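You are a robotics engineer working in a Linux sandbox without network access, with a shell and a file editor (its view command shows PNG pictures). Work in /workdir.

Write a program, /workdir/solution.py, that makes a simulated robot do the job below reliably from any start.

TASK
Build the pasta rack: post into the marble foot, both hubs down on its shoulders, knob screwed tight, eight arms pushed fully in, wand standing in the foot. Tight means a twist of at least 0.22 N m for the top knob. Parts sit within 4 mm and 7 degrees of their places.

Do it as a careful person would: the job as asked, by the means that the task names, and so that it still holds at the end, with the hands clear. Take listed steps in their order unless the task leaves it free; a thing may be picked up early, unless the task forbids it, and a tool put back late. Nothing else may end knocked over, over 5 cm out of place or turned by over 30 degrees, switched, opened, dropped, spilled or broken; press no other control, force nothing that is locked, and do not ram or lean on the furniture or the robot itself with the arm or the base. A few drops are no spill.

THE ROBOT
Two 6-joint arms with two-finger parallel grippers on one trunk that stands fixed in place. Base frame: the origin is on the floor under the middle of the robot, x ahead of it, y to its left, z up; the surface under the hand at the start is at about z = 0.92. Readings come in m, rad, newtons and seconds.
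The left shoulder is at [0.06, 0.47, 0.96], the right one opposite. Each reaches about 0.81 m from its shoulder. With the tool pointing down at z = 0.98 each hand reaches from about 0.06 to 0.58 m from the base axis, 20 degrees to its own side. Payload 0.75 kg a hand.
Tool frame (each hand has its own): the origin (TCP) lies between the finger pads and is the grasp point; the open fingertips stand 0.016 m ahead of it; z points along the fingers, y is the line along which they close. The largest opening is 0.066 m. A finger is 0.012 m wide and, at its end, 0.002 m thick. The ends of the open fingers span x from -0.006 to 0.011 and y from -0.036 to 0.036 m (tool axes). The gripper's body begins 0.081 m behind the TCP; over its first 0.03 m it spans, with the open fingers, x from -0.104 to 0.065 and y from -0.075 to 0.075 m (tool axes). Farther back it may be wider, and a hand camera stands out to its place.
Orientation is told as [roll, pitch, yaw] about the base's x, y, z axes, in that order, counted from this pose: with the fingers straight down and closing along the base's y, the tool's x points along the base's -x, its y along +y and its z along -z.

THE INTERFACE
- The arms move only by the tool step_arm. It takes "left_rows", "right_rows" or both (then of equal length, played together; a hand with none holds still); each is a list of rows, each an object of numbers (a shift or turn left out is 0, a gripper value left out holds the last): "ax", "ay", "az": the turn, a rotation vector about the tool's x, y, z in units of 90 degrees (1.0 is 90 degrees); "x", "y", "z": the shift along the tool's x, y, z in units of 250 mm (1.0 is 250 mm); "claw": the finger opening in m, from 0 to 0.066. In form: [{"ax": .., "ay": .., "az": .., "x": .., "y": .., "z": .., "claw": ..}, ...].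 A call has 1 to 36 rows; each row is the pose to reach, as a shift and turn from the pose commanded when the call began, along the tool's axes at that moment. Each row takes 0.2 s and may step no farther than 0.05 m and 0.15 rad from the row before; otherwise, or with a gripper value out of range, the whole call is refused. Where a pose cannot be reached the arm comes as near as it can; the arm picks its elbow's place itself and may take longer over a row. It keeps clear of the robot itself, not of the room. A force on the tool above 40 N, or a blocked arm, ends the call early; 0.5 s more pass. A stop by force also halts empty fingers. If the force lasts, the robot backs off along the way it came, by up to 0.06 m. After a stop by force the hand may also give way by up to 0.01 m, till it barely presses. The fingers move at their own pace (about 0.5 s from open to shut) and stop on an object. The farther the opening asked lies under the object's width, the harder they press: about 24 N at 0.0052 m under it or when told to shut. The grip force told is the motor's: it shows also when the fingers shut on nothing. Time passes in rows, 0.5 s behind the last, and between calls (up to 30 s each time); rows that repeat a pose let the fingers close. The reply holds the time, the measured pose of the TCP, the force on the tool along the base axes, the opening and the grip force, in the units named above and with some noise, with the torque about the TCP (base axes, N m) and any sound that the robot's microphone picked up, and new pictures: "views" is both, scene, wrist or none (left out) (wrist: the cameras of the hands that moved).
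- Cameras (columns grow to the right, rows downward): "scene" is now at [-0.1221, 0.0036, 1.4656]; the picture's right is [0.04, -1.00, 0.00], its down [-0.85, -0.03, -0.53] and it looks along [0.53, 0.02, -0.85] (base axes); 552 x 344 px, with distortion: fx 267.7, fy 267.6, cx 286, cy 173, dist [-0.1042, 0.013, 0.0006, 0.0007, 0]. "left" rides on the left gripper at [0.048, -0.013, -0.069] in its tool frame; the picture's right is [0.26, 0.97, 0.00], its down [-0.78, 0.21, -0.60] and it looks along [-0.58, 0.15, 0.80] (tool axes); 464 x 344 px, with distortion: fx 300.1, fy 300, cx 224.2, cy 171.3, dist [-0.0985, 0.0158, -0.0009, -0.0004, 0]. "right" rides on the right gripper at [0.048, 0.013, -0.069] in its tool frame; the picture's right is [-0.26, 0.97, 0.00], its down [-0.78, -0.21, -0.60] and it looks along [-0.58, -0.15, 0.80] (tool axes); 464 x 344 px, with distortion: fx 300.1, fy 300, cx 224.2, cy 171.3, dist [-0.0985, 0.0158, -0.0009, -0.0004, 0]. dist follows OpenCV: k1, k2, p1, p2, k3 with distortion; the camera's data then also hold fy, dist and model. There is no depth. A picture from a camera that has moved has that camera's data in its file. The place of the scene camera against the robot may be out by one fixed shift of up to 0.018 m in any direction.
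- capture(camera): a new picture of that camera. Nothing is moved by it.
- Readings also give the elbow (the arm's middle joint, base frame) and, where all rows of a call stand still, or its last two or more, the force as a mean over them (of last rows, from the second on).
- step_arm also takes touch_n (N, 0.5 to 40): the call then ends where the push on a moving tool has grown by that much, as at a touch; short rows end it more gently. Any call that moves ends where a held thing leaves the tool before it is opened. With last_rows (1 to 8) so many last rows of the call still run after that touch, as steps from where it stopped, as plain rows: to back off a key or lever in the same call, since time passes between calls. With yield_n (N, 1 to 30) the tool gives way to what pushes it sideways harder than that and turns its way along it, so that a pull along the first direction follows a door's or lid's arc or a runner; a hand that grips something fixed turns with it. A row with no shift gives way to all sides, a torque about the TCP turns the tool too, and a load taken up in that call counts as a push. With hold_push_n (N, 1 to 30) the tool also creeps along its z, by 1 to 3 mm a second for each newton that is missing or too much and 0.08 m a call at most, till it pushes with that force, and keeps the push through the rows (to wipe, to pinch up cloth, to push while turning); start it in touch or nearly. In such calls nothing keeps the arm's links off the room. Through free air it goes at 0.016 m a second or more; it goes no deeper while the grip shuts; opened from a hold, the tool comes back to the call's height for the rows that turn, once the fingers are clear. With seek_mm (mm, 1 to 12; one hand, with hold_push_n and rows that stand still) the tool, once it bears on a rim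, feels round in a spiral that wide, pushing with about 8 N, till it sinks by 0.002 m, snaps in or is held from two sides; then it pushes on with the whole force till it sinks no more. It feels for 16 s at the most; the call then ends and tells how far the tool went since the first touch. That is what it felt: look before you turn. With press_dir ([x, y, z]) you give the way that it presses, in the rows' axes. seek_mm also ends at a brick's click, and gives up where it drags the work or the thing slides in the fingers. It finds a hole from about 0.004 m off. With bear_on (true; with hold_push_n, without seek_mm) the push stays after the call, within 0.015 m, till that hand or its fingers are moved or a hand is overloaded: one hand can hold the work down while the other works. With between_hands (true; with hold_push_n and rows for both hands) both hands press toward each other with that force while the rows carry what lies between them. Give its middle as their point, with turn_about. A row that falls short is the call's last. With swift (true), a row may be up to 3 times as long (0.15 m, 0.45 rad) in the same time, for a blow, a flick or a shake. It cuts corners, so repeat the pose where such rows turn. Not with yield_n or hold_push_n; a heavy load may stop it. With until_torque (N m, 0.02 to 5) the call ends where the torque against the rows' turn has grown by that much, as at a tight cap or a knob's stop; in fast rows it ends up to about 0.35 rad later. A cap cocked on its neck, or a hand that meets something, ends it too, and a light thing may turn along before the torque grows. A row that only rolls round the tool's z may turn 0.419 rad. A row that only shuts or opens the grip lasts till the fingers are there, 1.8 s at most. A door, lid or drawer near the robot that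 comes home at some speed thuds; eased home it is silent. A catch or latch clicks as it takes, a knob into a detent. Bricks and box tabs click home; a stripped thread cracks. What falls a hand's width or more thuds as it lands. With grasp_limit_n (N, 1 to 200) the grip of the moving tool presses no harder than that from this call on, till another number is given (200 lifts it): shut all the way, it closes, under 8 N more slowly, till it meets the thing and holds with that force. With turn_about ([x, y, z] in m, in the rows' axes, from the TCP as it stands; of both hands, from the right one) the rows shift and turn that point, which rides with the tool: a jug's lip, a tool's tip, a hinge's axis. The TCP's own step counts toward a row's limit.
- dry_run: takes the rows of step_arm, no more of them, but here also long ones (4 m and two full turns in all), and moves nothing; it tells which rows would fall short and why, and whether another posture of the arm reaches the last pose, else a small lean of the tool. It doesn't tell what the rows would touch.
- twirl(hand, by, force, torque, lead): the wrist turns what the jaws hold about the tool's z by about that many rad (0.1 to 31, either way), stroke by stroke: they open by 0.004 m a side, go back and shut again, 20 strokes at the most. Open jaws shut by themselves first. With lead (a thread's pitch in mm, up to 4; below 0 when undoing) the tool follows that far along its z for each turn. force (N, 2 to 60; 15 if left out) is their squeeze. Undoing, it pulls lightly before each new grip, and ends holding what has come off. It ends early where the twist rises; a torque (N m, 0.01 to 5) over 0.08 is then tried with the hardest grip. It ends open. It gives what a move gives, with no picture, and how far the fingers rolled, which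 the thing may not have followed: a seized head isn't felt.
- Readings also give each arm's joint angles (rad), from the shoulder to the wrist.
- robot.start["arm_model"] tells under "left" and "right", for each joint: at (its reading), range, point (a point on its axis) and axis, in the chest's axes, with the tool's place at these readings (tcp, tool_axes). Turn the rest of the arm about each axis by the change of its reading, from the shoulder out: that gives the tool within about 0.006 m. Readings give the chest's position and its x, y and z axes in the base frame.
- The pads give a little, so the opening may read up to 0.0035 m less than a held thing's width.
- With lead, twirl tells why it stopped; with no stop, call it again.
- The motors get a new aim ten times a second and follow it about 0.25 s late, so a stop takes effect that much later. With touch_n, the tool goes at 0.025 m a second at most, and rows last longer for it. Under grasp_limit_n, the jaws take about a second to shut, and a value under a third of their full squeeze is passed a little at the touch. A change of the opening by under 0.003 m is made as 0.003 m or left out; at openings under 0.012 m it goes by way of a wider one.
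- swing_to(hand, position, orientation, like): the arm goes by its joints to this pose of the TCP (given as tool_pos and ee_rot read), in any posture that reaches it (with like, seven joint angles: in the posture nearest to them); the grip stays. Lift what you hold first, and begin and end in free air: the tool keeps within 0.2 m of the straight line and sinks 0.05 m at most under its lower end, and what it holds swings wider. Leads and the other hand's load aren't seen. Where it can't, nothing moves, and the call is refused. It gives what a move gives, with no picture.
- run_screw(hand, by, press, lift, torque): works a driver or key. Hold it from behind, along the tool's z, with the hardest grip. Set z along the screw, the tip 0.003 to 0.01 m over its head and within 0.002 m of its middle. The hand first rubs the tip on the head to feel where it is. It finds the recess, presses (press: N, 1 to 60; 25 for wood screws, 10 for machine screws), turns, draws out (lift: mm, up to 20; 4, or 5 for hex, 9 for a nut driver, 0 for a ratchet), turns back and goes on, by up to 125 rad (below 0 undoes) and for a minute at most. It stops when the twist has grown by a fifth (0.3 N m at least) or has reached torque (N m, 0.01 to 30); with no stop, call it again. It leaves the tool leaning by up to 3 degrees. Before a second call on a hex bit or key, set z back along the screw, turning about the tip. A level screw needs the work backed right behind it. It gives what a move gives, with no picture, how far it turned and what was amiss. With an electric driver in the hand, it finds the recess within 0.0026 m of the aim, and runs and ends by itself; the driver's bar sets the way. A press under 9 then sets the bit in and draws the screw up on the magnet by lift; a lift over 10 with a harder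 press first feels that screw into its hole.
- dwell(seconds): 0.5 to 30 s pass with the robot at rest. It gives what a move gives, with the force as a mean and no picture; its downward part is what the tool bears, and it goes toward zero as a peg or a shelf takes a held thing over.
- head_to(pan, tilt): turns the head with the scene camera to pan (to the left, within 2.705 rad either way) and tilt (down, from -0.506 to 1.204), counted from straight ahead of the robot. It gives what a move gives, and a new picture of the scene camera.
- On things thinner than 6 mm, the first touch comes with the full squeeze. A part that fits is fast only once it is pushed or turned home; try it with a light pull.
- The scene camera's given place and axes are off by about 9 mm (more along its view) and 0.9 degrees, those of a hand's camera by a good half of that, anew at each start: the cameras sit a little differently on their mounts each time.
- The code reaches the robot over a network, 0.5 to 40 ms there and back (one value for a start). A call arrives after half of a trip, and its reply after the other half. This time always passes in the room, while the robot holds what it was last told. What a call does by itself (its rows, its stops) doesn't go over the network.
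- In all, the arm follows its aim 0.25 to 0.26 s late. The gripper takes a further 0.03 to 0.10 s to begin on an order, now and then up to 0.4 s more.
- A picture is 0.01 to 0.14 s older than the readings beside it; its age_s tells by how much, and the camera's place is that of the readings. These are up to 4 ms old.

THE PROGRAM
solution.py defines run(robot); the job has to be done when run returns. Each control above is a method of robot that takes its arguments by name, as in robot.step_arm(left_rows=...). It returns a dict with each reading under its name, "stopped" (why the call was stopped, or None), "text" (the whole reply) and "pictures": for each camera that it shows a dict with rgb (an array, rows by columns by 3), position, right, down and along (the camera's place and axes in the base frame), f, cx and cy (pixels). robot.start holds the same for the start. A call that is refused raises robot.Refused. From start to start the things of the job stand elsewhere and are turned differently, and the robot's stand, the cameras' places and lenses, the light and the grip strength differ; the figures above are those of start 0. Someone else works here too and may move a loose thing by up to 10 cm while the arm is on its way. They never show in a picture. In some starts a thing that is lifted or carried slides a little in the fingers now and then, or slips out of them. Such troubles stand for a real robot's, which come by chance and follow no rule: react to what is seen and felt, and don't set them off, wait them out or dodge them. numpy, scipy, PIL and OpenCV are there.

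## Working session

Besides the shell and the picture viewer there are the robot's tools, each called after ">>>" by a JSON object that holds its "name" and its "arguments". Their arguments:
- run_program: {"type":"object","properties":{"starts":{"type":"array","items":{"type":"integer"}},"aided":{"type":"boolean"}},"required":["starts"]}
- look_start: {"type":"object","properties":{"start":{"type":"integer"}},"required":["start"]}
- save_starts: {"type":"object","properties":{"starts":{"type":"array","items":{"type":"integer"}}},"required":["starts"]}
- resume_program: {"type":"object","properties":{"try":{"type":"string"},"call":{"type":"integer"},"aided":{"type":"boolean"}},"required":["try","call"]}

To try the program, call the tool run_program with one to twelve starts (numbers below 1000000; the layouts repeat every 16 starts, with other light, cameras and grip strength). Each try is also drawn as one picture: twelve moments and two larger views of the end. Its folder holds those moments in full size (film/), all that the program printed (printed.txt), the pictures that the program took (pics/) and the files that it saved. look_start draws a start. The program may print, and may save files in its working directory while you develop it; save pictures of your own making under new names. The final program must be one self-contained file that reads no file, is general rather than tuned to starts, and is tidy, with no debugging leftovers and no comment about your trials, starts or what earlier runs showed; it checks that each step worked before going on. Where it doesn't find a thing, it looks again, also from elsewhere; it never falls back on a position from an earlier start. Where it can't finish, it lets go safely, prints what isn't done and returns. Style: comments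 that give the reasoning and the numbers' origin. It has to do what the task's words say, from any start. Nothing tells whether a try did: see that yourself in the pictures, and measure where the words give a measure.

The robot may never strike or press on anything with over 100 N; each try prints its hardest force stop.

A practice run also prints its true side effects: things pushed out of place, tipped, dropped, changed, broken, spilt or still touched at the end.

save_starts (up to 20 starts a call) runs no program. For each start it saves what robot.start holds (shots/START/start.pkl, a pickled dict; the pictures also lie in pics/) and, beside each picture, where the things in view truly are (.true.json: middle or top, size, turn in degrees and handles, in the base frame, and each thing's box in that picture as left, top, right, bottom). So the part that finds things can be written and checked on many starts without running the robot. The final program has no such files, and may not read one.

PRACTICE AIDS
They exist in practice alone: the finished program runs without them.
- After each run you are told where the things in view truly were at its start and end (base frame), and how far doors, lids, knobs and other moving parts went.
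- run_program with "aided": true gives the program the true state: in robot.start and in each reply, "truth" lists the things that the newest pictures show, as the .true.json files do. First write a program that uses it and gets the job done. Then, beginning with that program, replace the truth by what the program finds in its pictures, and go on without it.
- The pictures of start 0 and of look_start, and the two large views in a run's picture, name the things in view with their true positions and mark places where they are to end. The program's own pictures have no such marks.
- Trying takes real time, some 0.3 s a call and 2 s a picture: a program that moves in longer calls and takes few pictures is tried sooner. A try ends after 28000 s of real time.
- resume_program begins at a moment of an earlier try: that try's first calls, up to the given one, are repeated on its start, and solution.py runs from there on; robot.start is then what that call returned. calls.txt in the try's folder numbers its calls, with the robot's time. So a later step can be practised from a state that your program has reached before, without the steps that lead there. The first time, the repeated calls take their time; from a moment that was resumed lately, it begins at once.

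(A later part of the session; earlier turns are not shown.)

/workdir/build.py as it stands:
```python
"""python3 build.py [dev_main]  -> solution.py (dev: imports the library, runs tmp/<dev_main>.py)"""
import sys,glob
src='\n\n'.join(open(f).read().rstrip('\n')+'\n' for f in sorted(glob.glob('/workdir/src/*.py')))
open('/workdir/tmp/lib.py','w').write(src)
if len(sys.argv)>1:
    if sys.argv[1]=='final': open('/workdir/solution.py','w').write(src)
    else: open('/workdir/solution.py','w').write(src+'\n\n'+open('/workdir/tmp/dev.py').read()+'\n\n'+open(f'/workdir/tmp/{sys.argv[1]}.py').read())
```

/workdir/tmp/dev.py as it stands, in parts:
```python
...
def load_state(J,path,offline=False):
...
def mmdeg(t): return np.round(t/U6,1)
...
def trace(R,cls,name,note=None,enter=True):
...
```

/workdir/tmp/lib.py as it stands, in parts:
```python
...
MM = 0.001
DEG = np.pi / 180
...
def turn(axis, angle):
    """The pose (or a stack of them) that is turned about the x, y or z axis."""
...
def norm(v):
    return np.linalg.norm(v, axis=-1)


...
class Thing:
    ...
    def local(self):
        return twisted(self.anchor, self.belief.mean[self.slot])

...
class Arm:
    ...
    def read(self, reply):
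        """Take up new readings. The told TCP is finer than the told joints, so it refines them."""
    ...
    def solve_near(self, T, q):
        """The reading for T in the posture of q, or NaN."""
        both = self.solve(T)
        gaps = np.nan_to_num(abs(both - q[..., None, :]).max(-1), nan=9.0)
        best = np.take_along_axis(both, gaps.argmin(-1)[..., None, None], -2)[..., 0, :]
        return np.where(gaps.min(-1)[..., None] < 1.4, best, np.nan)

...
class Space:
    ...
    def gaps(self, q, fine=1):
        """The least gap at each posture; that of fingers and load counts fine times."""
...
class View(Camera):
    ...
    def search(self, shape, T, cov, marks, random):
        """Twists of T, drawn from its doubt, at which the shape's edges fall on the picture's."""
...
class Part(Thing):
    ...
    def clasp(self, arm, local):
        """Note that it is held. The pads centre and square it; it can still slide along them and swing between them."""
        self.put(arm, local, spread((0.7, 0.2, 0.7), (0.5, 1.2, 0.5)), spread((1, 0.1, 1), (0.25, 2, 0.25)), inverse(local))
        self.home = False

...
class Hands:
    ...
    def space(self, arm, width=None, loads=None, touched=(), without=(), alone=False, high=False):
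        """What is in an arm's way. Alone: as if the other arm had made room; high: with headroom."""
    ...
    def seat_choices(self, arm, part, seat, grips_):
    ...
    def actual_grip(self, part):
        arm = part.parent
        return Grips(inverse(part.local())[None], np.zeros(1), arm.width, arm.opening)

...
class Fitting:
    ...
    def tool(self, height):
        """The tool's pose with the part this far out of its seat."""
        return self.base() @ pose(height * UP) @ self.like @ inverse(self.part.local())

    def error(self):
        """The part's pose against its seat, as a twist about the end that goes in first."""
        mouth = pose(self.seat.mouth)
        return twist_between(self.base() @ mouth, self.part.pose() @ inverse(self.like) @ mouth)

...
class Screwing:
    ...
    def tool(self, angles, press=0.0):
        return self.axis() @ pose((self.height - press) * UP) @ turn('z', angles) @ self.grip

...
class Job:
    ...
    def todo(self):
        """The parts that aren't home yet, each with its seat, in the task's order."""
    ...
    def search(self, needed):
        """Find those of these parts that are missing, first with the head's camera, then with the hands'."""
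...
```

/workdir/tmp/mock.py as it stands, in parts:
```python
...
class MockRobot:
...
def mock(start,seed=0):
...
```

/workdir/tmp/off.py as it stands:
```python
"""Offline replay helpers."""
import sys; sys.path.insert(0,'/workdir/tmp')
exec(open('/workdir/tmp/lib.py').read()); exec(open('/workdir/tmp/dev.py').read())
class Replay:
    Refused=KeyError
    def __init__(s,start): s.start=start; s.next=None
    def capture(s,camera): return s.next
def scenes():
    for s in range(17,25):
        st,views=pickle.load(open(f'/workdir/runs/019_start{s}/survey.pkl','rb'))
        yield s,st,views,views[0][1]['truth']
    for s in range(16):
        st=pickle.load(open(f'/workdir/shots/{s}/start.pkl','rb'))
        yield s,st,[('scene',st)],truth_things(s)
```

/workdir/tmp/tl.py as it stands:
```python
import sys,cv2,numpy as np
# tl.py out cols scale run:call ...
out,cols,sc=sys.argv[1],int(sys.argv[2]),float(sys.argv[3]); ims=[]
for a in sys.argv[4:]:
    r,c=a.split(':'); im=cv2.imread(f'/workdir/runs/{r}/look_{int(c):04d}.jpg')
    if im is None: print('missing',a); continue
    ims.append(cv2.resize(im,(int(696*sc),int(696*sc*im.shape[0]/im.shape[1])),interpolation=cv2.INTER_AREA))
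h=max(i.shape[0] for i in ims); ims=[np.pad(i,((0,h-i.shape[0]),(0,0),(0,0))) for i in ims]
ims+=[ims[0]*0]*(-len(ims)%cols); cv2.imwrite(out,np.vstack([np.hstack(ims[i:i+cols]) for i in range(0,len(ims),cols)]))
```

View /workdir/tmp/a.png

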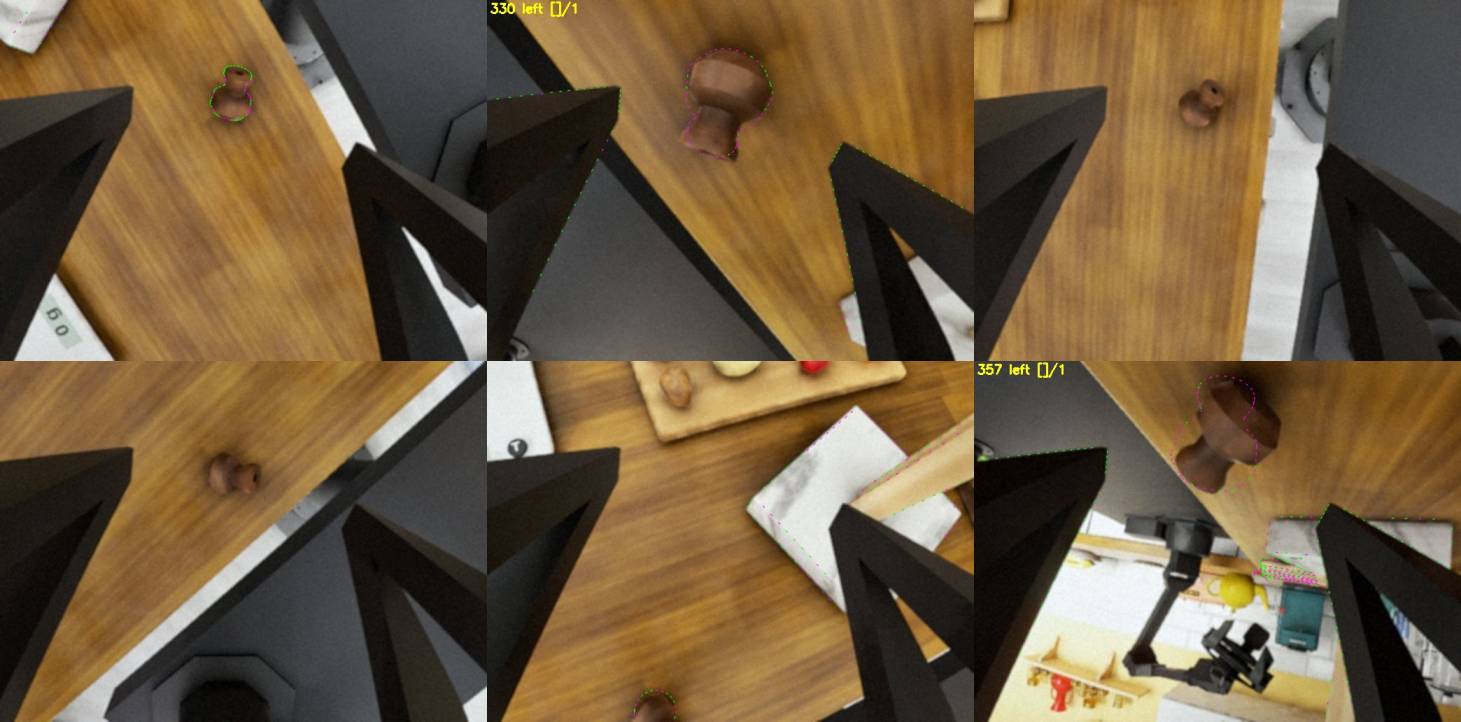

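```bash
cd /workdir && cat > tmp/sh.sh <<'E'
#!/bin/bash
# run_start from to max
grep -E "INJECT|PRINT|find |take |put_down [a-z]|ODD|fit [a-z]|grasp|backed" runs/$1/trace.txt | grep -v '!!' | awk -v a=$2 -v b=$3 '{n=$1+0; if(n>=a && n<=b) print}' | sed -E 's/ +[0-9]+s +[0-9]+c +/ /' | cut -c1-130 | head -$4
E
chmod +x tmp/sh.sh; python3 - <<'E'
import json,glob,collections
c=collections.Counter()
for f in glob.glob('/workdir/runs/0*/truth.jsonl'):
    s=set()
    for l in open(f):
        n,t=json.loads(l)
        for x in t:
            if x[0] in('top knob','pale hub','dark hub') and x[1] and x[1][2]<0.96 and x[3]: s.add((x[0],x[3],tuple(np.round(x[1],2)) if 0 else round(x[1][2],3)))
    c.update(s)
print(sorted(k for k in c if k[1]>5))
E
echo; tmp/sh.sh 024_start42 892 1100 14; echo; tmp/sh.sh 024_start45 101 300 12; echo;  tmp/sh.sh 024_start51 676 1400 70
```

```text
[('dark hub', 90, 0.952), ('pale hub', 90, 0.952), ('pale hub', 180, 0.935), ('top knob', 73, 0.935), ('top knob', 75, 0.015), ('top knob', 126, 0.941)]

 892 INJECT drop rod 6 at [ 0.45 -0.37  1.05]
 894 PRINT Setback: injected drop.
 900 find scene rod 6 True -> True [ 0.46 -0.38  0.93] z[-0.79 -0.61  0.  ] | rod 6 off [ 11 -19 -17]
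 902 find right rod 6 True -> True [ 0.45 -0.36  0.93] z[ 0.95  0.32 -0.  ] | rod 6 off [  0   0 -16]
 902 fit rod 6 @pale hub:-90
 902 PRINT Setback: neither hand can take the rod 6.
 904 fit rod 6 @pale hub:-90
 904 PRINT Setback: neither hand can take the rod 6.
 906 fit rod 7 @pale hub:-90
 906 take rod 7 <right w10 g49 s2.4>
 916 grasp right rod 7 <right w10 g49 s2.4> -> None w7.3 f25
 921 find scene rod 6 False -> True [ 0.46 -0.38  0.93] z[-0.86 -0.51 -0.  ] | rod 6 off [  7 -19 -15]
 921 PRINT Setback: the rod 6 has been moved.
 922 fit rod 7 @pale hub:-90

 101 INJECT drop pale hub at [0.39 0.12 1.12]
 103 PRINT Setback: injected drop.
 108 find scene pale hub True -> True [0.5  0.06 0.94] z[0. 0. 1.] | pale hub off [-6  3  0]
 110 find left pale hub True -> True [0.5  0.06 0.94] z[-0.  0.  1.] | pale hub off [-5  6  0]
 110 fit pale hub @post:-139
 110 PRINT Setback: neither hand can take the pale hub.
 112 fit pale hub @post:-139
 112 PRINT Setback: neither hand can take the pale hub.
 114 fit pale hub @post:-139
 114 PRINT Setback: neither hand can take the pale hub.
 116 fit pale hub @post:-139
 116 PRINT Setback: neither hand can take the pale hub.

 676 INJECT drop rod 2 at [ 0.53 -0.1   1.24]
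 678 PRINT Setback: injected drop.
 679 fit rod 2 @pale hub:3
 735 backed off right gap -7
 757 PRINT Setback: the rod 2 is not in its seat.
 764 find scene rod 2 True -> True [0.68 0.16 0.93] z[1.   0.01 0.  ] | rod 2 off [154 240 -39]
 767 find left rod 2 True -> False 
 770 find left rod 2 True -> False 
 772 find left rod 2 True -> False 
 775 find right rod 2 True -> True [ 0.27 -0.13  0.95] z[-0.01 -0.99 -0.12] | rod 2 off [-74  83  13]
 775 fit rod 2 @pale hub:68
 775 take rod 2 <left w10 g33 s2.9>
 780 find scene foot False -> False 
 780 find scene rod 2 False -> True [ 0.24 -0.17  0.93] z[ 0.01 -1.    0.  ] | rod 2 off [-98  39 -16]
 780 PRINT Setback: the rod 2 has been moved.
 782 fit rod 3 @pale hub:68
 782 take rod 3 <right w10 g44 s2.8>
 784 find scene foot False -> False 
 791 grasp right rod 3 <right w10 g44 s2.8> -> None w9.6 f22
 804 grasp left rod 3 <left w10 g32 s2.9> -> None w9.6 f22
 811 find scene foot False -> True [ 0.42 -0.04  0.92] z[ 0. -0.  1.] | foot off [2 8 0]
 856 fit rod 4 @pale hub:-22
 856 take rod 4 <right w10 g29 s2.3>
 859 find scene foot False -> True [ 0.42 -0.04  0.92] z[ 0. -0.  1.] | foot off [1 7 0]
 865 grasp right rod 4 <right w10 g29 s2.3> -> None w7.6 f23
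 870 find scene foot False -> True [ 0.42 -0.04  0.92] z[ 0. -0.  1.] | foot off [1 7 0]
 909 fit rod 5 @dark hub:111
 909 take rod 5 <right w10 g19 s2.6>
 911 find scene foot False -> True [ 0.42 -0.04  0.92] z[ 0. -0.  1.] | foot off [1 8 0]
 917 grasp right rod 5 <right w10 g19 s2.6> -> None w8.0 f22
 920 INJECT drop rod 5 at [0.38 0.08 1.23]
 922 PRINT Setback: injected drop.
 928 find scene rod 5 True -> True [ 0.59 -0.08  0.93] z[ 0.96 -0.28 -0.  ] | rod 5 off [ 65   2 -40]
 931 find right rod 5 True -> True [ 0.56 -0.06  0.93] z[ 0.96 -0.29  0.  ] | rod 5 off [ 33  22 -39]
 931 fit rod 5 @dark hub:111
 931 PRINT Setback: neither hand can take the rod 5.
 933 fit rod 5 @dark hub:111
 933 PRINT Setback: neither hand can take the rod 5.
 935 fit rod 6 @dark hub:111
 935 take rod 6 <right w10 g38 s2.8>
 938 find scene foot False -> True [ 0.42 -0.04  0.92] z[ 0. -0.  1.] | foot off [1 7 0]
 938 find scene rod 5 False -> True [ 0.6  -0.09  0.93] z[ 0.96 -0.28  0.  ] | rod 5 off [ 74  -4 -40]
 938 PRINT Setback: the rod 5 has been moved.
 940 fit rod 6 @dark hub:111
 940 take rod 6 <right w10 g24 s3.2>
 942 find scene foot False -> True [ 0.42 -0.04  0.92] z[ 0. -0.  1.] | foot off [1 7 0]
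 949 grasp right rod 6 <right w10 g24 s3.2> -> None w9.6 f22
 951 INJECT slide rod 6 at [0.35 0.03 1.33]
 993 fit rod 7 @pale hub:155
 993 take rod 7 <right w10 g19 s2.4>
 996 find scene foot False -> True [ 0.42 -0.04  0.92] z[ 0. -0.  1.] | foot off [1 7 0]
1004 grasp right rod 7 <right w10 g19 s2.4> -> None w7.6 f22
1008 find scene foot False -> True [0.64 0.34 0.92] z[-0.  0.  1.] | foot off [217 385   1]
1008 find scene rod 5 False -> True [0.68 0.16 0.93] z[1.   0.01 0.  ] | rod 5 off [222 170 -34]
1044 fit rod 8 @dark hub:-68
1044 take rod 8 <right w10 g28 s2.5>
1046 find scene foot False -> True [ 0.42 -0.04  0.92] z[ 0. -0.  1.] | foot off [1 7 0]
1052 grasp right rod 8 <right w10 g28 s2.5> -> None w7.2 f22
1055 find scene foot False -> True [ 0.42 -0.04  0.92] z[ 0. -0.  1.] | foot off [1 8 0]
1099 fit rod 2 @dark hub:-158
1099 take rod 2 <right w10 g14 s2.7>
1103 find scene foot False -> True [ 0.42 -0.04  0.92] z[ 0. -0.  1.] | foot off [1 8 0]
1113 PRINT Setback: the rod 2 is not where it was.
1118 find scene rod 2 True -> True [0.68 0.16 0.93] z[-1.   -0.01  0.  ] | rod 2 off [222 168 -34]
1120 find left rod 2 True -> False 
1123 find left rod 2 True -> False 
1126 find left rod 2 True -> False 
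1128 find right rod 2 True -> True [ 0.27 -0.14  0.95] z[-0.02  1.   -0.02] | rod 2 off [-186 -129  -11]
1128 fit rod 2 @dark hub:-158
1128 take rod 2 <right w10 g46 s3.0>
```

```bash
cd /workdir && cat tmp/mock.py tmp/v1.py; ls runs/024_start45/state_* | head; python3 tmp/tl.py tmp/a.png 3 0.7 024_start45:110 024_start42:902 024_start51:775 024_start51:931 024_start51:767 024_start51:764
```

```text
"""Kinematic mock: perfect robot, perfect eyes. Checks the planner."""
import sys; sys.path.insert(0,'/workdir/tmp')
exec(open('/workdir/tmp/lib.py').read()); exec(open('/workdir/tmp/dev.py').read())
class MockRobot:
    Refused=KeyError
    def __init__(s,start): s.start=pickle.load(open(f'/workdir/shots/{start}/start.pkl','rb'))
def mock(start,seed=0):
    J=Job(MockRobot(start%16)); H=J.hands; M=H.motion; H.rows=0
    rnd=np.random.default_rng(seed+start)
    for a in H.arms:
        known_cal(a); H.belief.mean[a.offsets]=rnd.normal(size=6)*np.array([1,.5,.5,3,3,3.5])*DEG
    def setw(a,wd):
        a.width=wd
        a.fingers.shape=fingers_shape(wd)
    def follow(arm,path,hold=0,**kw):
        arm.q=np.array(path[-1]); arm.aim=arm.q; H.rows+=len(path)+hold+2.5
        if arm.claw>0: setw(arm,arm.claw)
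    M.follow=follow
    def fingers(arm,width,rows=3,**kw):
        arm.claw=width; H.rows+=5
        if width>0: setw(arm,width)
    M.fingers=fingers
    og=H.grasp
    def grasp(arm,part,choice):
        setw(arm,choice.grips.width-1.5*MM); og(arm,part,choice)
    H.grasp=grasp
    H.eyes.look=lambda eye,wanted=(),knocks=0: list(wanted)
    H.glance=lambda: None
    H.eyes.doubt=lambda rows: 0
    for a in H.arms: a.q=HOME.copy(); a.aim=a.q
    return J
exec(open('/workdir/tmp/off.py').read())
import glob
from PIL import Image
def pics_of(run):
    calls=[l.split() for l in open(run+'/calls.txt')]
    ns=[int(c[0]) for c in calls if c[-1] in('capture','head_to')]
    fs=sorted(f for f in glob.glob(run+'/pics/*.png') if '/000_' not in f); fs.sort(key=lambda f:int(os.path.basename(f).split('_')[0]))
    assert len(ns)==len(fs),(len(ns),len(fs))
    return dict(zip(ns,fs))
def picture(f):
    p=json.load(open(f[:-4]+'.json')); p['rgb']=np.array(Image.open(f).convert('RGB')); return p
def cases(run):
    P=pics_of(run); st0=pickle.load(open('/workdir/shots/0/start.pkl','rb'))
    for sp in sorted(glob.glob(run+'/state_*.pkl')):
        n=int(sp[-8:-4]); n-=2*(n not in P)
        if n not in P or 'scene' in P[n]: continue
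        R=Replay(st0); R.n=0; J=Job(R); load_state(J,sp,True)
        eye=J.arms['right' in P[n]]
        yield n,J,eye,picture(P[n])
if __name__=='__main__':
  for s in range(1,13):
    run=f'/workdir/runs/022_start{s}'; out={}
    for n,J,eye,pic in cases(run):
        E=J.eyes
        for gam in (1,1.6,2.2):
            v=E.camera(eye,pic)
            lin=255*(pic['rgb']/255.)**gam
            v.image=cv2.GaussianBlur(lin.astype(np.float32),(0,0),0.6)
            for th in J.kit.parts:
                if not th.known or not len(th.shape.points) or not E.worth_it(eye,th): continue
                T=inverse(v.pose)@th.pose(); _,uv,nn,mv=v.marks(th.shape,T,v.screens(th))
                if len(uv)<12: continue
                off,g=v.edges(uv,nn,2.5)
                gr=cv2.GaussianBlur(pic['rgb'].astype(np.float32),(0,0),0.6).mean(2)
                a,b=[cv2.remap(gr,(uv+k*3*nn)[None].astype(np.float32),None,cv2.INTER_LINEAR)[0] for k in(-1,1)]
                ok=(abs(a-b)>40)&(abs(off)<2.2)
                out.setdefault((eye.name,gam),[]).extend((off*np.sign(a-b))[ok])
    print(s,' '.join(f'{k[0][0]}{k[1]}:{np.median(v):+.2f}±{1.48*np.median(abs(v-np.median(v))):.2f}' for k,v in sorted(out.items())))
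runs/024_start45/state_0032.pkl
runs/024_start45/state_0084.pkl
runs/024_start45/state_0110.pkl
runs/024_start45/state_0112.pkl
runs/024_start45/state_0114.pkl
runs/024_start45/state_0116.pkl
runs/024_start45/state_0118.pkl
runs/024_start45/state_0120.pkl
runs/024_start45/state_0122.pkl
runs/024_start45/state_0124.pkl
```

View /workdir/tmp/a.png

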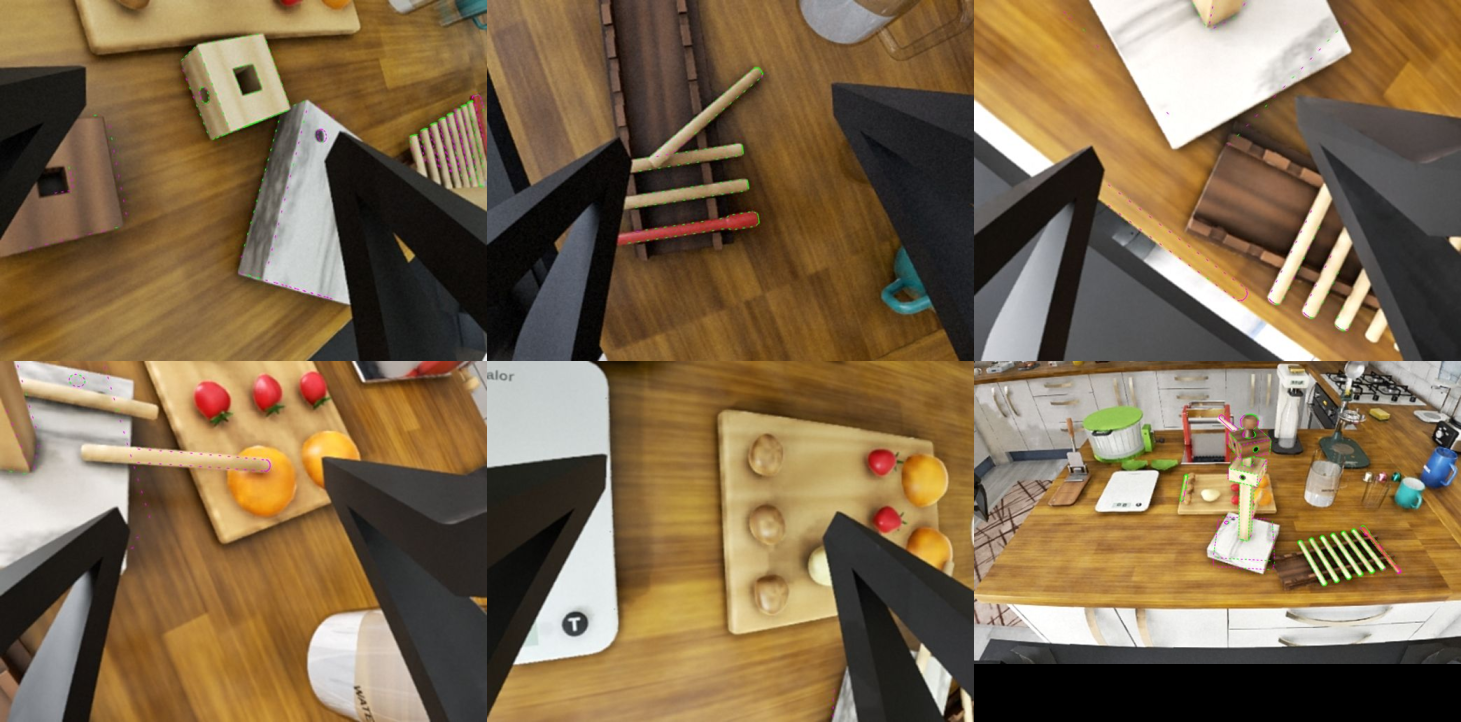

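```bash
cd /workdir && awk '$1>=660 && $1<=757' runs/024_start51/trace.txt | sed -E 's/ +[0-9]+s +[0-9]+c / /' | cut -c1-170 | head -70; python3 - <<'E'
import json
last=None
for l in open('/workdir/runs/024_start51/truth.jsonl'):
    n,t=json.loads(l)
    if 660<n<770:
        f=[x[1:] for x in t if x[0]=='marble foot']; r=[x[1:] for x in t if x[0]=='rack arm' and x[1][1]>-0.2]
        print(n,f,r)
E
```

```text
 661       look left [rod 1 dark hub] 3 -> [rod 1 dark hub] 
 661            fingers:0.89/63/0 rod 1:0.97/36/2 dark hub:0.81/50/2 | rod 1 off [1 7 0] | dark hub off [1 6 0]
 663       look left [rod 1 dark hub] 3 -> [rod 1 dark hub] 
 663            fingers:0.85/63/0 rod 1:0.93/31/1 dark hub:0.79/63/1 | rod 1 off [0 6 0] | dark hub off [1 6 0]
 663     watch left rod 1 dark hub [0.46 0.06 1.23] 0.7m -> [dark hub rod 1] 1.41
 663   sits rod 1 -> True [ 2.2  0.2  0.8 -0.   2.3  0. ]
 665 fit rod 2 @pale hub:3
 665     take rod 2 <right w10 g38 s2.3>
 670       look right [rod 2] 9 -> [rod 2] 
 670            fingers:0.83/66/0 rod 2:0.95/28/1 | rod 2 off [2 4 0]
 674       grasp right rod 2 <right w10 g38 s2.3> -> None w8.0 f22
 675   fetch rod 2 @pale hub:3 -> <right w8 g0 s2.4> 
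 675   stage 
 676     INJECT drop rod 2 at [ 0.53 -0.1   1.24]
 678   stage !! injected drop
 678 fit !! injected drop
 678 PRINT Setback: injected drop.
 679 fit rod 2 @pale hub:3
 679   fetch rod 2 @pale hub:3 -> <right w8 g0 s2.8> 
 679   stage 
 683       look left [rod 2 pale hub] 3 -> [rod 2 pale hub] 
 683            fingers:0.88/63/0 rod 2:0.94/25/31 rod 2*3:0.93/25/17 K4(rod 2) pale hub:0.79/47/1 | rod 2 off [0 7 1] | pale hub off [1 6 0]
 685       look left [rod 2 pale hub] 3 -> [rod 2 pale hub] 
 685            fingers:0.89/63/0 rod 2:0.83/22/0 pale hub:0.87/73/6 | rod 2 off [1 7 0] | pale hub off [1 6 0]
 685     watch left rod 2 pale hub [ 0.45 -0.    1.16] 0.9m -> [pale hub rod 2] 1.00
 685   stage -> None err [ -1.3 -10.3  57.6 -11.8  -0.7  -0. ] F[-5. -3. -0.]
 685   enter 19.3m
 696     creep 24.3m 10.0m -> True err [ 0.7 -0.  24.5  0.1 -0.1 -0.3] F[0. 1. 0.]
 698       look left [rod 2 pale hub] 3 -> [rod 2 pale hub] 
 698            fingers:0.87/63/1 rod 2:0.82/26/1 pale hub:0.72/46/1 pale hub*3:0.73/47/0 | rod 2 off [1 7 0] | pale hub off [1 6 0]
 700       look left [rod 2 pale hub] 3 -> [rod 2 pale hub] 
 700            fingers:0.93/63/0 rod 2:0.76/35/3 pale hub:0.85/38/1 | rod 2 off [2 7 0] | pale hub off [1 6 0]
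 700     watch left rod 2 pale hub [ 0.44 -0.    1.16] 0.7m -> [pale hub rod 2] 0.92
 701     line_up 22.3m -> None err [-0.3 -0.1 22.   0.1 -0.   0.3] F[12.  8.  1.]
 706     creep 11.3m 2.5m -> True err [ 0.2 -0.2 11.3 -0.   0.  -0.1] F[12.  8.  2.]
 707       look left [pale hub rod 2] -> [pale hub rod 2] 
 707            fingers:0.95/63/0 pale hub:0.82/26/0 rod 2:0.69/31/0 rod 2*3:0.71/32/0 | pale hub off [0 5 0] | rod 2 off [2 6 0]
 707     height_in_picture  -> 12.7m err [ 0.2 -0.2 11.3 -0.   0.  -0.1] F[12.  8.  2.]
 707   enter -> None err [ 0.2 -0.2 11.3 -0.   0.  -0.1] F[12.  8.  2.]
 707   push_home 
 716     creep 0 5.0m -> True err [-1.6 -2.6  3.   0.5 -0.2  0.4] F[10.  1.  5.]
 718       look left [pale hub rod 2] -> [pale hub rod 2] 
 718            fingers:0.92/63/0 pale hub:0.80/39/25 pale hub*3:0.86/41/8 K4(pale hub) rod 2:0.77/30/8 | pale hub off [1 6 0] | rod 2 off [1 7 0]
 718     height_in_picture  -> 11.6m err [-3.  -3.3 -1.1  0.7  0.1  0.3] F[18.  6.  4.]
 720       look left [pale hub rod 2] -> [pale hub rod 2] 
 720            fingers:0.91/63/0 pale hub:0.87/40/47 pale hub*3:0.90/40/13 K4(pale hub) rod 2:0.70/33/18 rod 2*3:0.73/31/5 K4(rod 2) | pale hub off [ 0  5 -1] | rod 2 of
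 720     height_in_picture  -> 11.9m err [-4.1 -2.8 -4.7  0.7  0.1  0.4] F[17.  6.  5.]
 722       look left [pale hub rod 2] -> [pale hub rod 2] 
 722            fingers:0.91/63/0 pale hub:0.18/32/0 pale hub*3:0.86/26/16 K4(pale hub) rod 2:0.72/35/19 rod 2*3:0.73/34/5 K4(rod 2) | pale hub off [ 1  5 -3] | rod 2 off
 722     height_in_picture  -> 12.9m err [-5.6 -3.3 -9.9  0.5 -0.1  0.3] F[17.  7.  4.]
 723   push_home -> None err [-1.2 -6.1  3.1  1.1  0.   0.1] F[-4. -6.  0.]
 728       look right [rod 2 pale hub] 3 -> [] 
 728            fingers:0.86/66/0 rod 2:0.20/34/1 rod 2*3:0.20/30/4 pale hub:0.17/68/6 pale hub*3:0.22/73/2 | rod 2 off [-15  10 -61] | pale hub off [-21  39   0]
 730       look right [rod 2 pale hub] 9 -> [] 
 730            fingers:0.84/66/0 rod 2:0.20/30/1 rod 2*3:0.27/31/3 rod 2*9:0.47/41/5 pale hub:0.15/51/1 pale hub*3:0.23/47/3 pale hub*9:0.26/43/4 | rod 2 off [ -6  -3 -6
 732       look right [rod 2 pale hub] 9 -> [] 
 732            fingers:0.85/66/0 rod 2:0.19/25/4 rod 2*3:0.20/32/1 rod 2*9:0.45/32/9 pale hub:0.25/55/5 pale hub*3:0.48/74/6 pale hub*9:0.45/82/5 | rod 2 off [-13  11 -6
 734       look right [rod 2 pale hub] 9 -> [pale hub] 
 734            fingers:0.88/66/0 rod 2:0.17/31/1 rod 2*3:0.19/32/0 rod 2*9:0.48/32/2 pale hub:0.11/67/0 pale hub*3:0.23/62/3 pale hub*9:0.71/87/15 K9(pale hub) | rod 2 o
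 735       backed off right gap -7
 737       look right [rod 2 pale hub] 9 -> [pale hub] 
 737            fingers:0.82/66/0 rod 2:0.20/25/1 rod 2*3:0.23/25/2 rod 2*9:0.37/18/2 pale hub:0.28/38/3 pale hub*3:0.85/37/5 K2(pale hub) | rod 2 off [  3 -58 -62] | pal
 737     watch right rod 2 pale hub [ 0.48 -0.    1.16] 0.7m -> [pale hub] 3.98
 739       look right [rod 2 pale hub] 3 -> [pale hub] 
 739            fingers:0.91/66/1 rod 2:0.23/36/1 rod 2*3:0.31/33/13 pale hub:0.86/77/3 | rod 2 off [  4 -58 -62] | pale hub off [1 8 0]
 741       look right [rod 2 pale hub] 9 -> [pale hub] 
 741            fingers:0.85/66/0 rod 2:0.17/26/1 rod 2*3:0.27/29/5 rod 2*9:0.42/39/12 pale hub:0.84/73/3 | rod 2 off [  4 -58 -62] | pale hub off [1 8 1]
 743       look right [rod 2 pale hub] 9 -> [pale hub] 
 743            fingers:0.87/66/0 rod 2:0.20/34/1 rod 2*3:0.24/38/0 rod 2*9:0.41/38/6 pale hub:0.87/52/4 | rod 2 off [  4 -58 -62] | pale hub off [1 8 0]
 745       look right [rod 2 pale hub] 9 -> [pale hub] 
661 [[[0.398, -0.013, 0.937], 94.0, 0]] [[[0.455, 0.048, 1.225], -133.0, 82], [[0.335, -0.177, 0.941], 14.0, 15]]
663 [[[0.398, -0.013, 0.937], 94.0, 0]] [[[0.455, 0.048, 1.225], -133.0, 82], [[0.335, -0.177, 0.941], 14.0, 15]]
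668 [[[0.398, -0.013, 0.937], 94.0, 0]] [[[0.455, 0.048, 1.225], -133.0, 82], [[0.335, -0.177, 0.941], 14.0, 15]]
670 [[[0.398, -0.013, 0.937], 94.0, 0]] [[[0.455, 0.048, 1.225], -133.0, 82], [[0.335, -0.177, 0.941], 14.0, 15]]
681 [[[0.398, -0.013, 0.937], 94.0, 0]] [[[0.455, 0.048, 1.225], -133.0, 82], [[0.536, -0.003, 1.164], -166.0, 86]]
683 [[[0.398, -0.013, 0.937], 94.0, 0]] [[[0.455, 0.048, 1.225], -133.0, 82], [[0.536, -0.003, 1.164], -166.0, 86]]
685 [[[0.398, -0.013, 0.937], 94.0, 0]] [[[0.455, 0.048, 1.225], -133.0, 82], [[0.536, -0.002, 1.164], -166.0, 86]]
698 [[[0.398, -0.013, 0.937], 94.0, 0]] [[[0.455, 0.048, 1.225], -133.0, 82], [[0.503, -0.008, 1.166], -177.0, 86]]
700 [[[0.398, -0.013, 0.937], 94.0, 0]] [[[0.455, 0.048, 1.225], -133.0, 82], [[0.503, -0.009, 1.169], -177.0, 86]]
707 [[[0.398, -0.013, 0.937], 94.0, 0]] [[[0.453, 0.048, 1.225], -133.0, 81], [[0.491, -0.008, 1.162], -178.0, 86]]
718 [[[0.398, -0.013, 0.939], 94.0, 1]] [[[0.435, 0.047, 1.229], -131.0, 74], [[0.479, -0.013, 1.164], -179.0, 86]]
720 [[[0.398, -0.013, 0.94], 94.0, 2]] [[[0.429, 0.048, 1.23], -130.0, 72], [[0.476, -0.013, 1.165], -179.0, 86]]
722 [[[0.397, -0.013, 0.941], 94.0, 3]] [[[0.423, 0.047, 1.232], -130.0, 71], [[0.47, -0.013, 1.167], -179.0, 86]]
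728 [[[0.419, -0.047, 0.937], 68.0, 0]] [[[0.496, -0.012, 1.223], -155.0, 75], [[0.527, -0.083, 0.965], -21.0, 136]]
730 [[[0.419, -0.047, 0.938], 68.0, 0]] [[[0.487, 0.001, 1.224], -155.0, 72], [[0.527, -0.083, 0.965], -21.0, 135]]
732 [[[0.419, -0.047, 0.937], 68.0, 0]] [[[0.494, -0.013, 1.224], -155.0, 75], [[0.527, -0.083, 0.965], -21.0, 135]]
734 [[[0.419, -0.047, 0.938], 68.0, 0]] [[[0.48, -0.011, 1.228], -155.0, 74], [[0.526, -0.083, 0.966], -21.0, 135]]
737 [[[0.419, -0.047, 0.937], 68.0, 0]] [[[0.495, -0.013, 1.224], -155.0, 75], [[0.526, -0.083, 0.965], -21.0, 135]]
739 [[[0.419, -0.047, 0.937], 68.0, 0]] [[[0.495, -0.013, 1.224], -155.0, 75], [[0.526, -0.083, 0.965], -21.0, 135]]
741 [[[0.419, -0.047, 0.937], 68.0, 0]] [[[0.495, -0.013, 1.224], -155.0, 75], [[0.526, -0.083, 0.965], -21.0, 135]]
743 [[[0.419, -0.047, 0.937], 68.0, 0]] [[[0.495, -0.013, 1.224], -155.0, 75], [[0.526, -0.083, 0.965], -21.0, 135]]
745 [[[0.419, -0.047, 0.937], 68.0, 0]] [[[0.495, -0.013, 1.224], -155.0, 75], [[0.526, -0.083, 0.965], -21.0, 135]]
747 [[[0.419, -0.047, 0.937], 68.0, 0]] [[[0.495, -0.013, 1.224], -155.0, 75], [[0.526, -0.083, 0.965], -21.0, 135]]
749 [[[0.419, -0.047, 0.937], 68.0, 0]] [[[0.495, -0.013, 1.224], -155.0, 75], [[0.526, -0.083, 0.965], -21.0, 135]]
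751 [[[0.419, -0.047, 0.937], 68.0, 0]] [[[0.495, -0.013, 1.224], -155.0, 75], [[0.526, -0.083, 0.965], -21.0, 135]]
753 [[[0.419, -0.047, 0.937], 68.0, 0]] [[[0.495, -0.013, 1.224], -155.0, 75], [[0.526, -0.083, 0.965], -21.0, 135]]
755 [[[0.419, -0.047, 0.937], 68.0, 0]] [[[0.495, -0.013, 1.224], -155.0, 75], [[0.526, -0.083, 0.965], -21.0, 135]]
757 [[[0.419, -0.047, 0.937], 68.0, 0]] [[[0.495, -0.013, 1.224], -155.0, 75], [[0.526, -0.083, 0.965], -21.0, 135]]
764 [[[0.419, -0.047, 0.937], 68.0, 0]] [[[0.495, -0.013, 1.224], -155.0, 75], [[0.526, -0.083, 0.965], -21.0, 135]]
767 [[[0.419, -0.047, 0.937], 68.0, 0]] [[[0.495, -0.013, 1.224], -155.0, 75], [[0.526, -0.083, 0.965], -21.0, 135]]
```

```bash
cd /workdir && python3 tmp/tl.py tmp/a.png 3 0.7 024_start51:685 024_start51:700 024_start51:707 024_start51:718 024_start51:722 024_start51:728; sed -n '718,730p' runs/024_start51/calls.txt; ls runs/024_start51 | grep -v look_ | grep -v state_ 
```

```text
718 1281.9 s capture
719 1283.7 s step_arm
720 1283.8 s capture
721 1285.7 s step_arm
722 1285.7 s capture
723 1287.5 s step_arm
724 1289.3 s step_arm
725 1291.5 s step_arm
726 1292.6 s step_arm
727 1295.7 s step_arm
728 1295.7 s capture
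729 1299.6 s step_arm
730 1299.6 s capture
calls.txt
film
film.png
pics
printed.txt
solution.py
trace.txt
truth.jsonl
```

View /workdir/tmp/a.png

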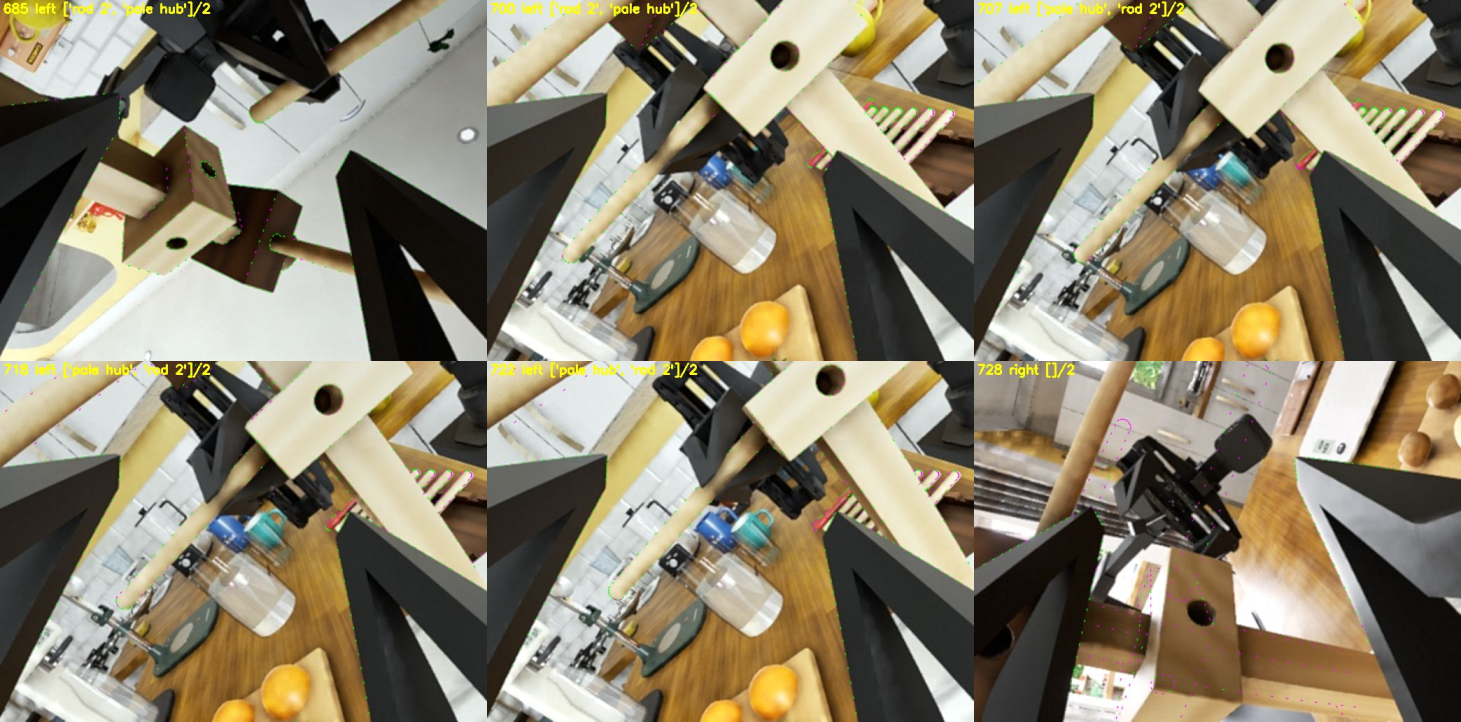

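```bash
cd /workdir && python3 build.py >/dev/null; cat > tmp/q1.py <<'E'
exec(open('/workdir/tmp/mock.py').read())
def at(path):
    R=MockRobot(0); R.n=0; J=Job(R); load_state(J,path,True); return J
if __name__=='__main__':
    J=at('/workdir/runs/024_start51/state_0679.pkl'); H=J.hands; part,seat=J.todo()[0]; arm=part.parent
    c=H.seat_choices(arm,part,seat,H.actual_grip(part))[0]; F=Fitting(H,part,seat,c); l0=part.local()
    for a in(0,12,-12):
        part.clasp(arm,turn('y',a*DEG)@l0); q=arm.solve_near(F.tool(0),c.q)
        print(a,H.space(arm,arm.opening,(),without=[part],alone=True).gaps(q)/MM, mmdeg(F.error()))
E
python3 tmp/q1.py; python3 - <<'E'
import re,glob,collections,numpy as np
d=collections.defaultdict(list)
for f in glob.glob('/workdir/runs/02[34]_start*/trace.txt'):
    cur=None; part=None
    for l in open(f):
        m=re.search(r'c +fit (\w+)',l)
        if m: part=m[1]
        if re.search(r'push_home $',l): cur=[]
        elif 'push_home' in l and cur is not None: d[part].append(cur); cur=None
        elif cur is not None and 'height_in_picture' in l: cur.append(float(re.search(r'-> (-?[\d.]+)',l)[1]))
for k,v in d.items():
    print(k,len(v),np.round(np.percentile([x[0] for x in v if x],[5,50,90,99]),1),[x for x in v if len(x)>2 or x and x[0]>4])
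E
```

```text
0 [11.65] [-80.4 -87.5  46.8   9.    5.   -7. ]
12 [16.3] [-78.9 -77.4  50.4  21.    4.2  -7.5]
-12 [5.2] [-81.8 -98.2  45.4  -3.    5.7  -6.4]
post 24 [-0.6 -0.   0.4  0.4] []
pale 23 [-0.7 -0.1  0.2  0.5] []
dark 23 [-0.5  0.1  0.6  0.8] []
knob 21 [-0.4  0.2  0.7  0.9] []
rod 168 [-0.2  0.6  1.7  8. ] [[8.5, 8.5, 8.7], [3.9, 3.9, 4.1], [1.6, 1.8, 1.8], [1.9, 1.8, 1.7], [7.7, 2.2, 1.0], [4.7, 2.5, 0.8], [11.6, 11.9, 12.9], [5.0, 4.9, 5.3], [3.8, 3.9, 3.8], [1.9, 1.8, 1.7], [1.9, 1.9, 1.8], [2.6, 3.1, 2.8], [1.7, 2.2, 2.0], [1.6, 1.7, 1.5], [1.6, 1.7, 1.6], [2.5, 2.7, 2.6], [1.8, 2.1, 2.1]]
wand 21 [-0.7 -0.2  0.9  5.4] [[6.5, 7.1, 7.9]]
```

```bash
cd /workdir && grep -H "PRINT Setback" runs/02[123]_start*/trace.txt | sed -E 's/runs\///; s/\/trace.txt: */ /; s/ +[0-9]+s +[0-9]+c +PRINT Setback://' | cut -c1-90 | awk '{k=$1; $1=""; n=$2; $2=""; if(!((k $0) in s)){s[k $0]=1; print k, n, $0}}' | head -70
```

```text
023_start10 204   the dark hub is not where it was.
023_start10 1248   the rod 5 is not where it was.
023_start10 1454   the rod 7 is not where it was.
023_start10 1527   the rod 1 has come out a little.
023_start12 46   the left arm was stopped: stopped in row 7 (left hand): the force on the to
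023_start12 52   the post has been moved.
023_start12 373   the right arm was stopped: out of reach.
023_start12 1305   no free way for the right arm.
023_start13 93   the pale hub is not where it was.
023_start13 116   the left arm was stopped: stopped in row 7 (left hand): the force on the t
023_start13 255   the left arm was stopped: stopped in row 1 (left hand): the held thing lef
023_start13 684   the fingers shut to 27 mm, not on the knob.
023_start13 803   the rod 1 is not where it was.
023_start13 1521   the rod 5 is not where it was.
023_start14 1214   the rod 3 has come out a little.
023_start15 1307   the rod 3 has come out a little.
023_start15 1340   the rod 8 is not where it was.
023_start15 1407   the rod 7 has come out a little.
023_start16 947   the rod 6 stops 5 mm short.
023_start16 1231   the rod 1 is not where it was.
023_start16 1237   the rod 2 has come out a little.
023_start16 1254   the rod 1 has come out a little.
023_start16 1367   the rod 6 has come out a little.
023_start2 13   the foot is not where it was.
023_start2 1195   the rod 7 is not where it was.
023_start2 1277   no free way for the right arm.
023_start2 1283   the rod 1 has come out a little.
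023_start2 1321   the rod 8 is not where it was.
023_start2 1441   the rod 3 has come out a little.
023_start2 1481   the rod 5 has come out a little.
023_start33 643   the rod 1 is not where it was.
023_start33 1220   the wand stops 8 mm short.
023_start33 1221   no place to put the wand down.
023_start35 185   the dark hub is not where it was.
023_start35 963   the rod 6 is not where it was.
023_start35 1084   the rod 8 is not where it was.
023_start35 1116   the right arm was stopped: stopped in row 16 (right hand): the held thing
023_start35 1145   the right arm was stopped: stopped in row 27 (right hand): the held thing
023_start35 1161   neither hand can take the rod 8.
023_start35 1168   the left arm was stopped: out of reach.
023_start37 1167   the rod 5 is not where it was.
023_start39 126   the left arm was stopped: stopped in row 7 (left hand): the force on the t
023_start39 1104   no free way for the right arm.
023_start9 201   the dark hub is not where it was.
023_start9 1331   the wand does not go in.
023_start9 1494   the rod 5 is not where it was.
023_start9 1577   the rod 2 has come out a little.
023_start9 1600   the rod 4 has come out a little.
```

```bash
cd /workdir && cat > tmp/mv.py <<'E'
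import json,glob,sys,re,numpy as np
for f in sorted(glob.glob(f'/workdir/runs/{sys.argv[1]}_start*/truth.jsonl')):
    first={}; out=[]
    tr=open(f.replace('truth.jsonl','trace.txt')).read()
    g={k:int(m[1]) for k,nm in(('rack post','post'),('pale hub','pale hub'),('dark hub','dark hub'),('top knob','knob')) if (m:=re.search(r'(\d+) +\d+s +\d+c +grasp \w+ '+nm,tr))}
    for l in open(f):
        n,t=json.loads(l)
        for x in t:
            if x[0] in('rack arm','red wand') or not x[1] or n>=g.get(x[0],1e9) or sum(y[0]==x[0] for y in t)>1: continue
            if x[0] not in('marble foot','notched rest',*g): continue
            p=first.setdefault(x[0],x)
            d=np.linalg.norm(np.subtract(x[1],p[1]))
            if d>0.012: out.append(f'{n}:{x[0]} {d*1e3:.0f}mm {x[2]-p[2]:.0f}deg'); first[x[0]]=x
    if out: print(f.split('/')[-2],out[:6])
E
python3 tmp/mv.py '02?'
```

```text
022_start11 ['38:rack post 49mm 54deg']
022_start12 ['191:dark hub 58mm -4deg', '194:dark hub 39mm 0deg']
022_start2 ['1164:marble foot 244mm 214deg']
022_start4 ['80:pale hub 53mm 2deg']
023_start10 ['204:dark hub 57mm -1deg']
023_start12 ['41:rack post 51mm 57deg', '52:rack post 34mm -58deg']
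023_start13 ['93:pale hub 59mm 3deg', '98:pale hub 23mm -1deg']
023_start35 ['185:dark hub 58mm -2deg', '190:dark hub 37mm 6deg']
023_start9 ['199:dark hub 52mm -1deg', '201:dark hub 29mm 0deg']
024_start40 ['224:dark hub 50mm 359deg', '229:dark hub 27mm -359deg']
024_start47 ['1432:notched rest 374mm -60deg', '1444:notched rest 18mm -3deg', '1456:notched rest 22mm -5deg', '1469:notched rest 192mm 137deg', '1481:notched rest 99mm 32deg', '1515:notched rest 21mm -2deg']
024_start51 ['728:marble foot 40mm -26deg']
```

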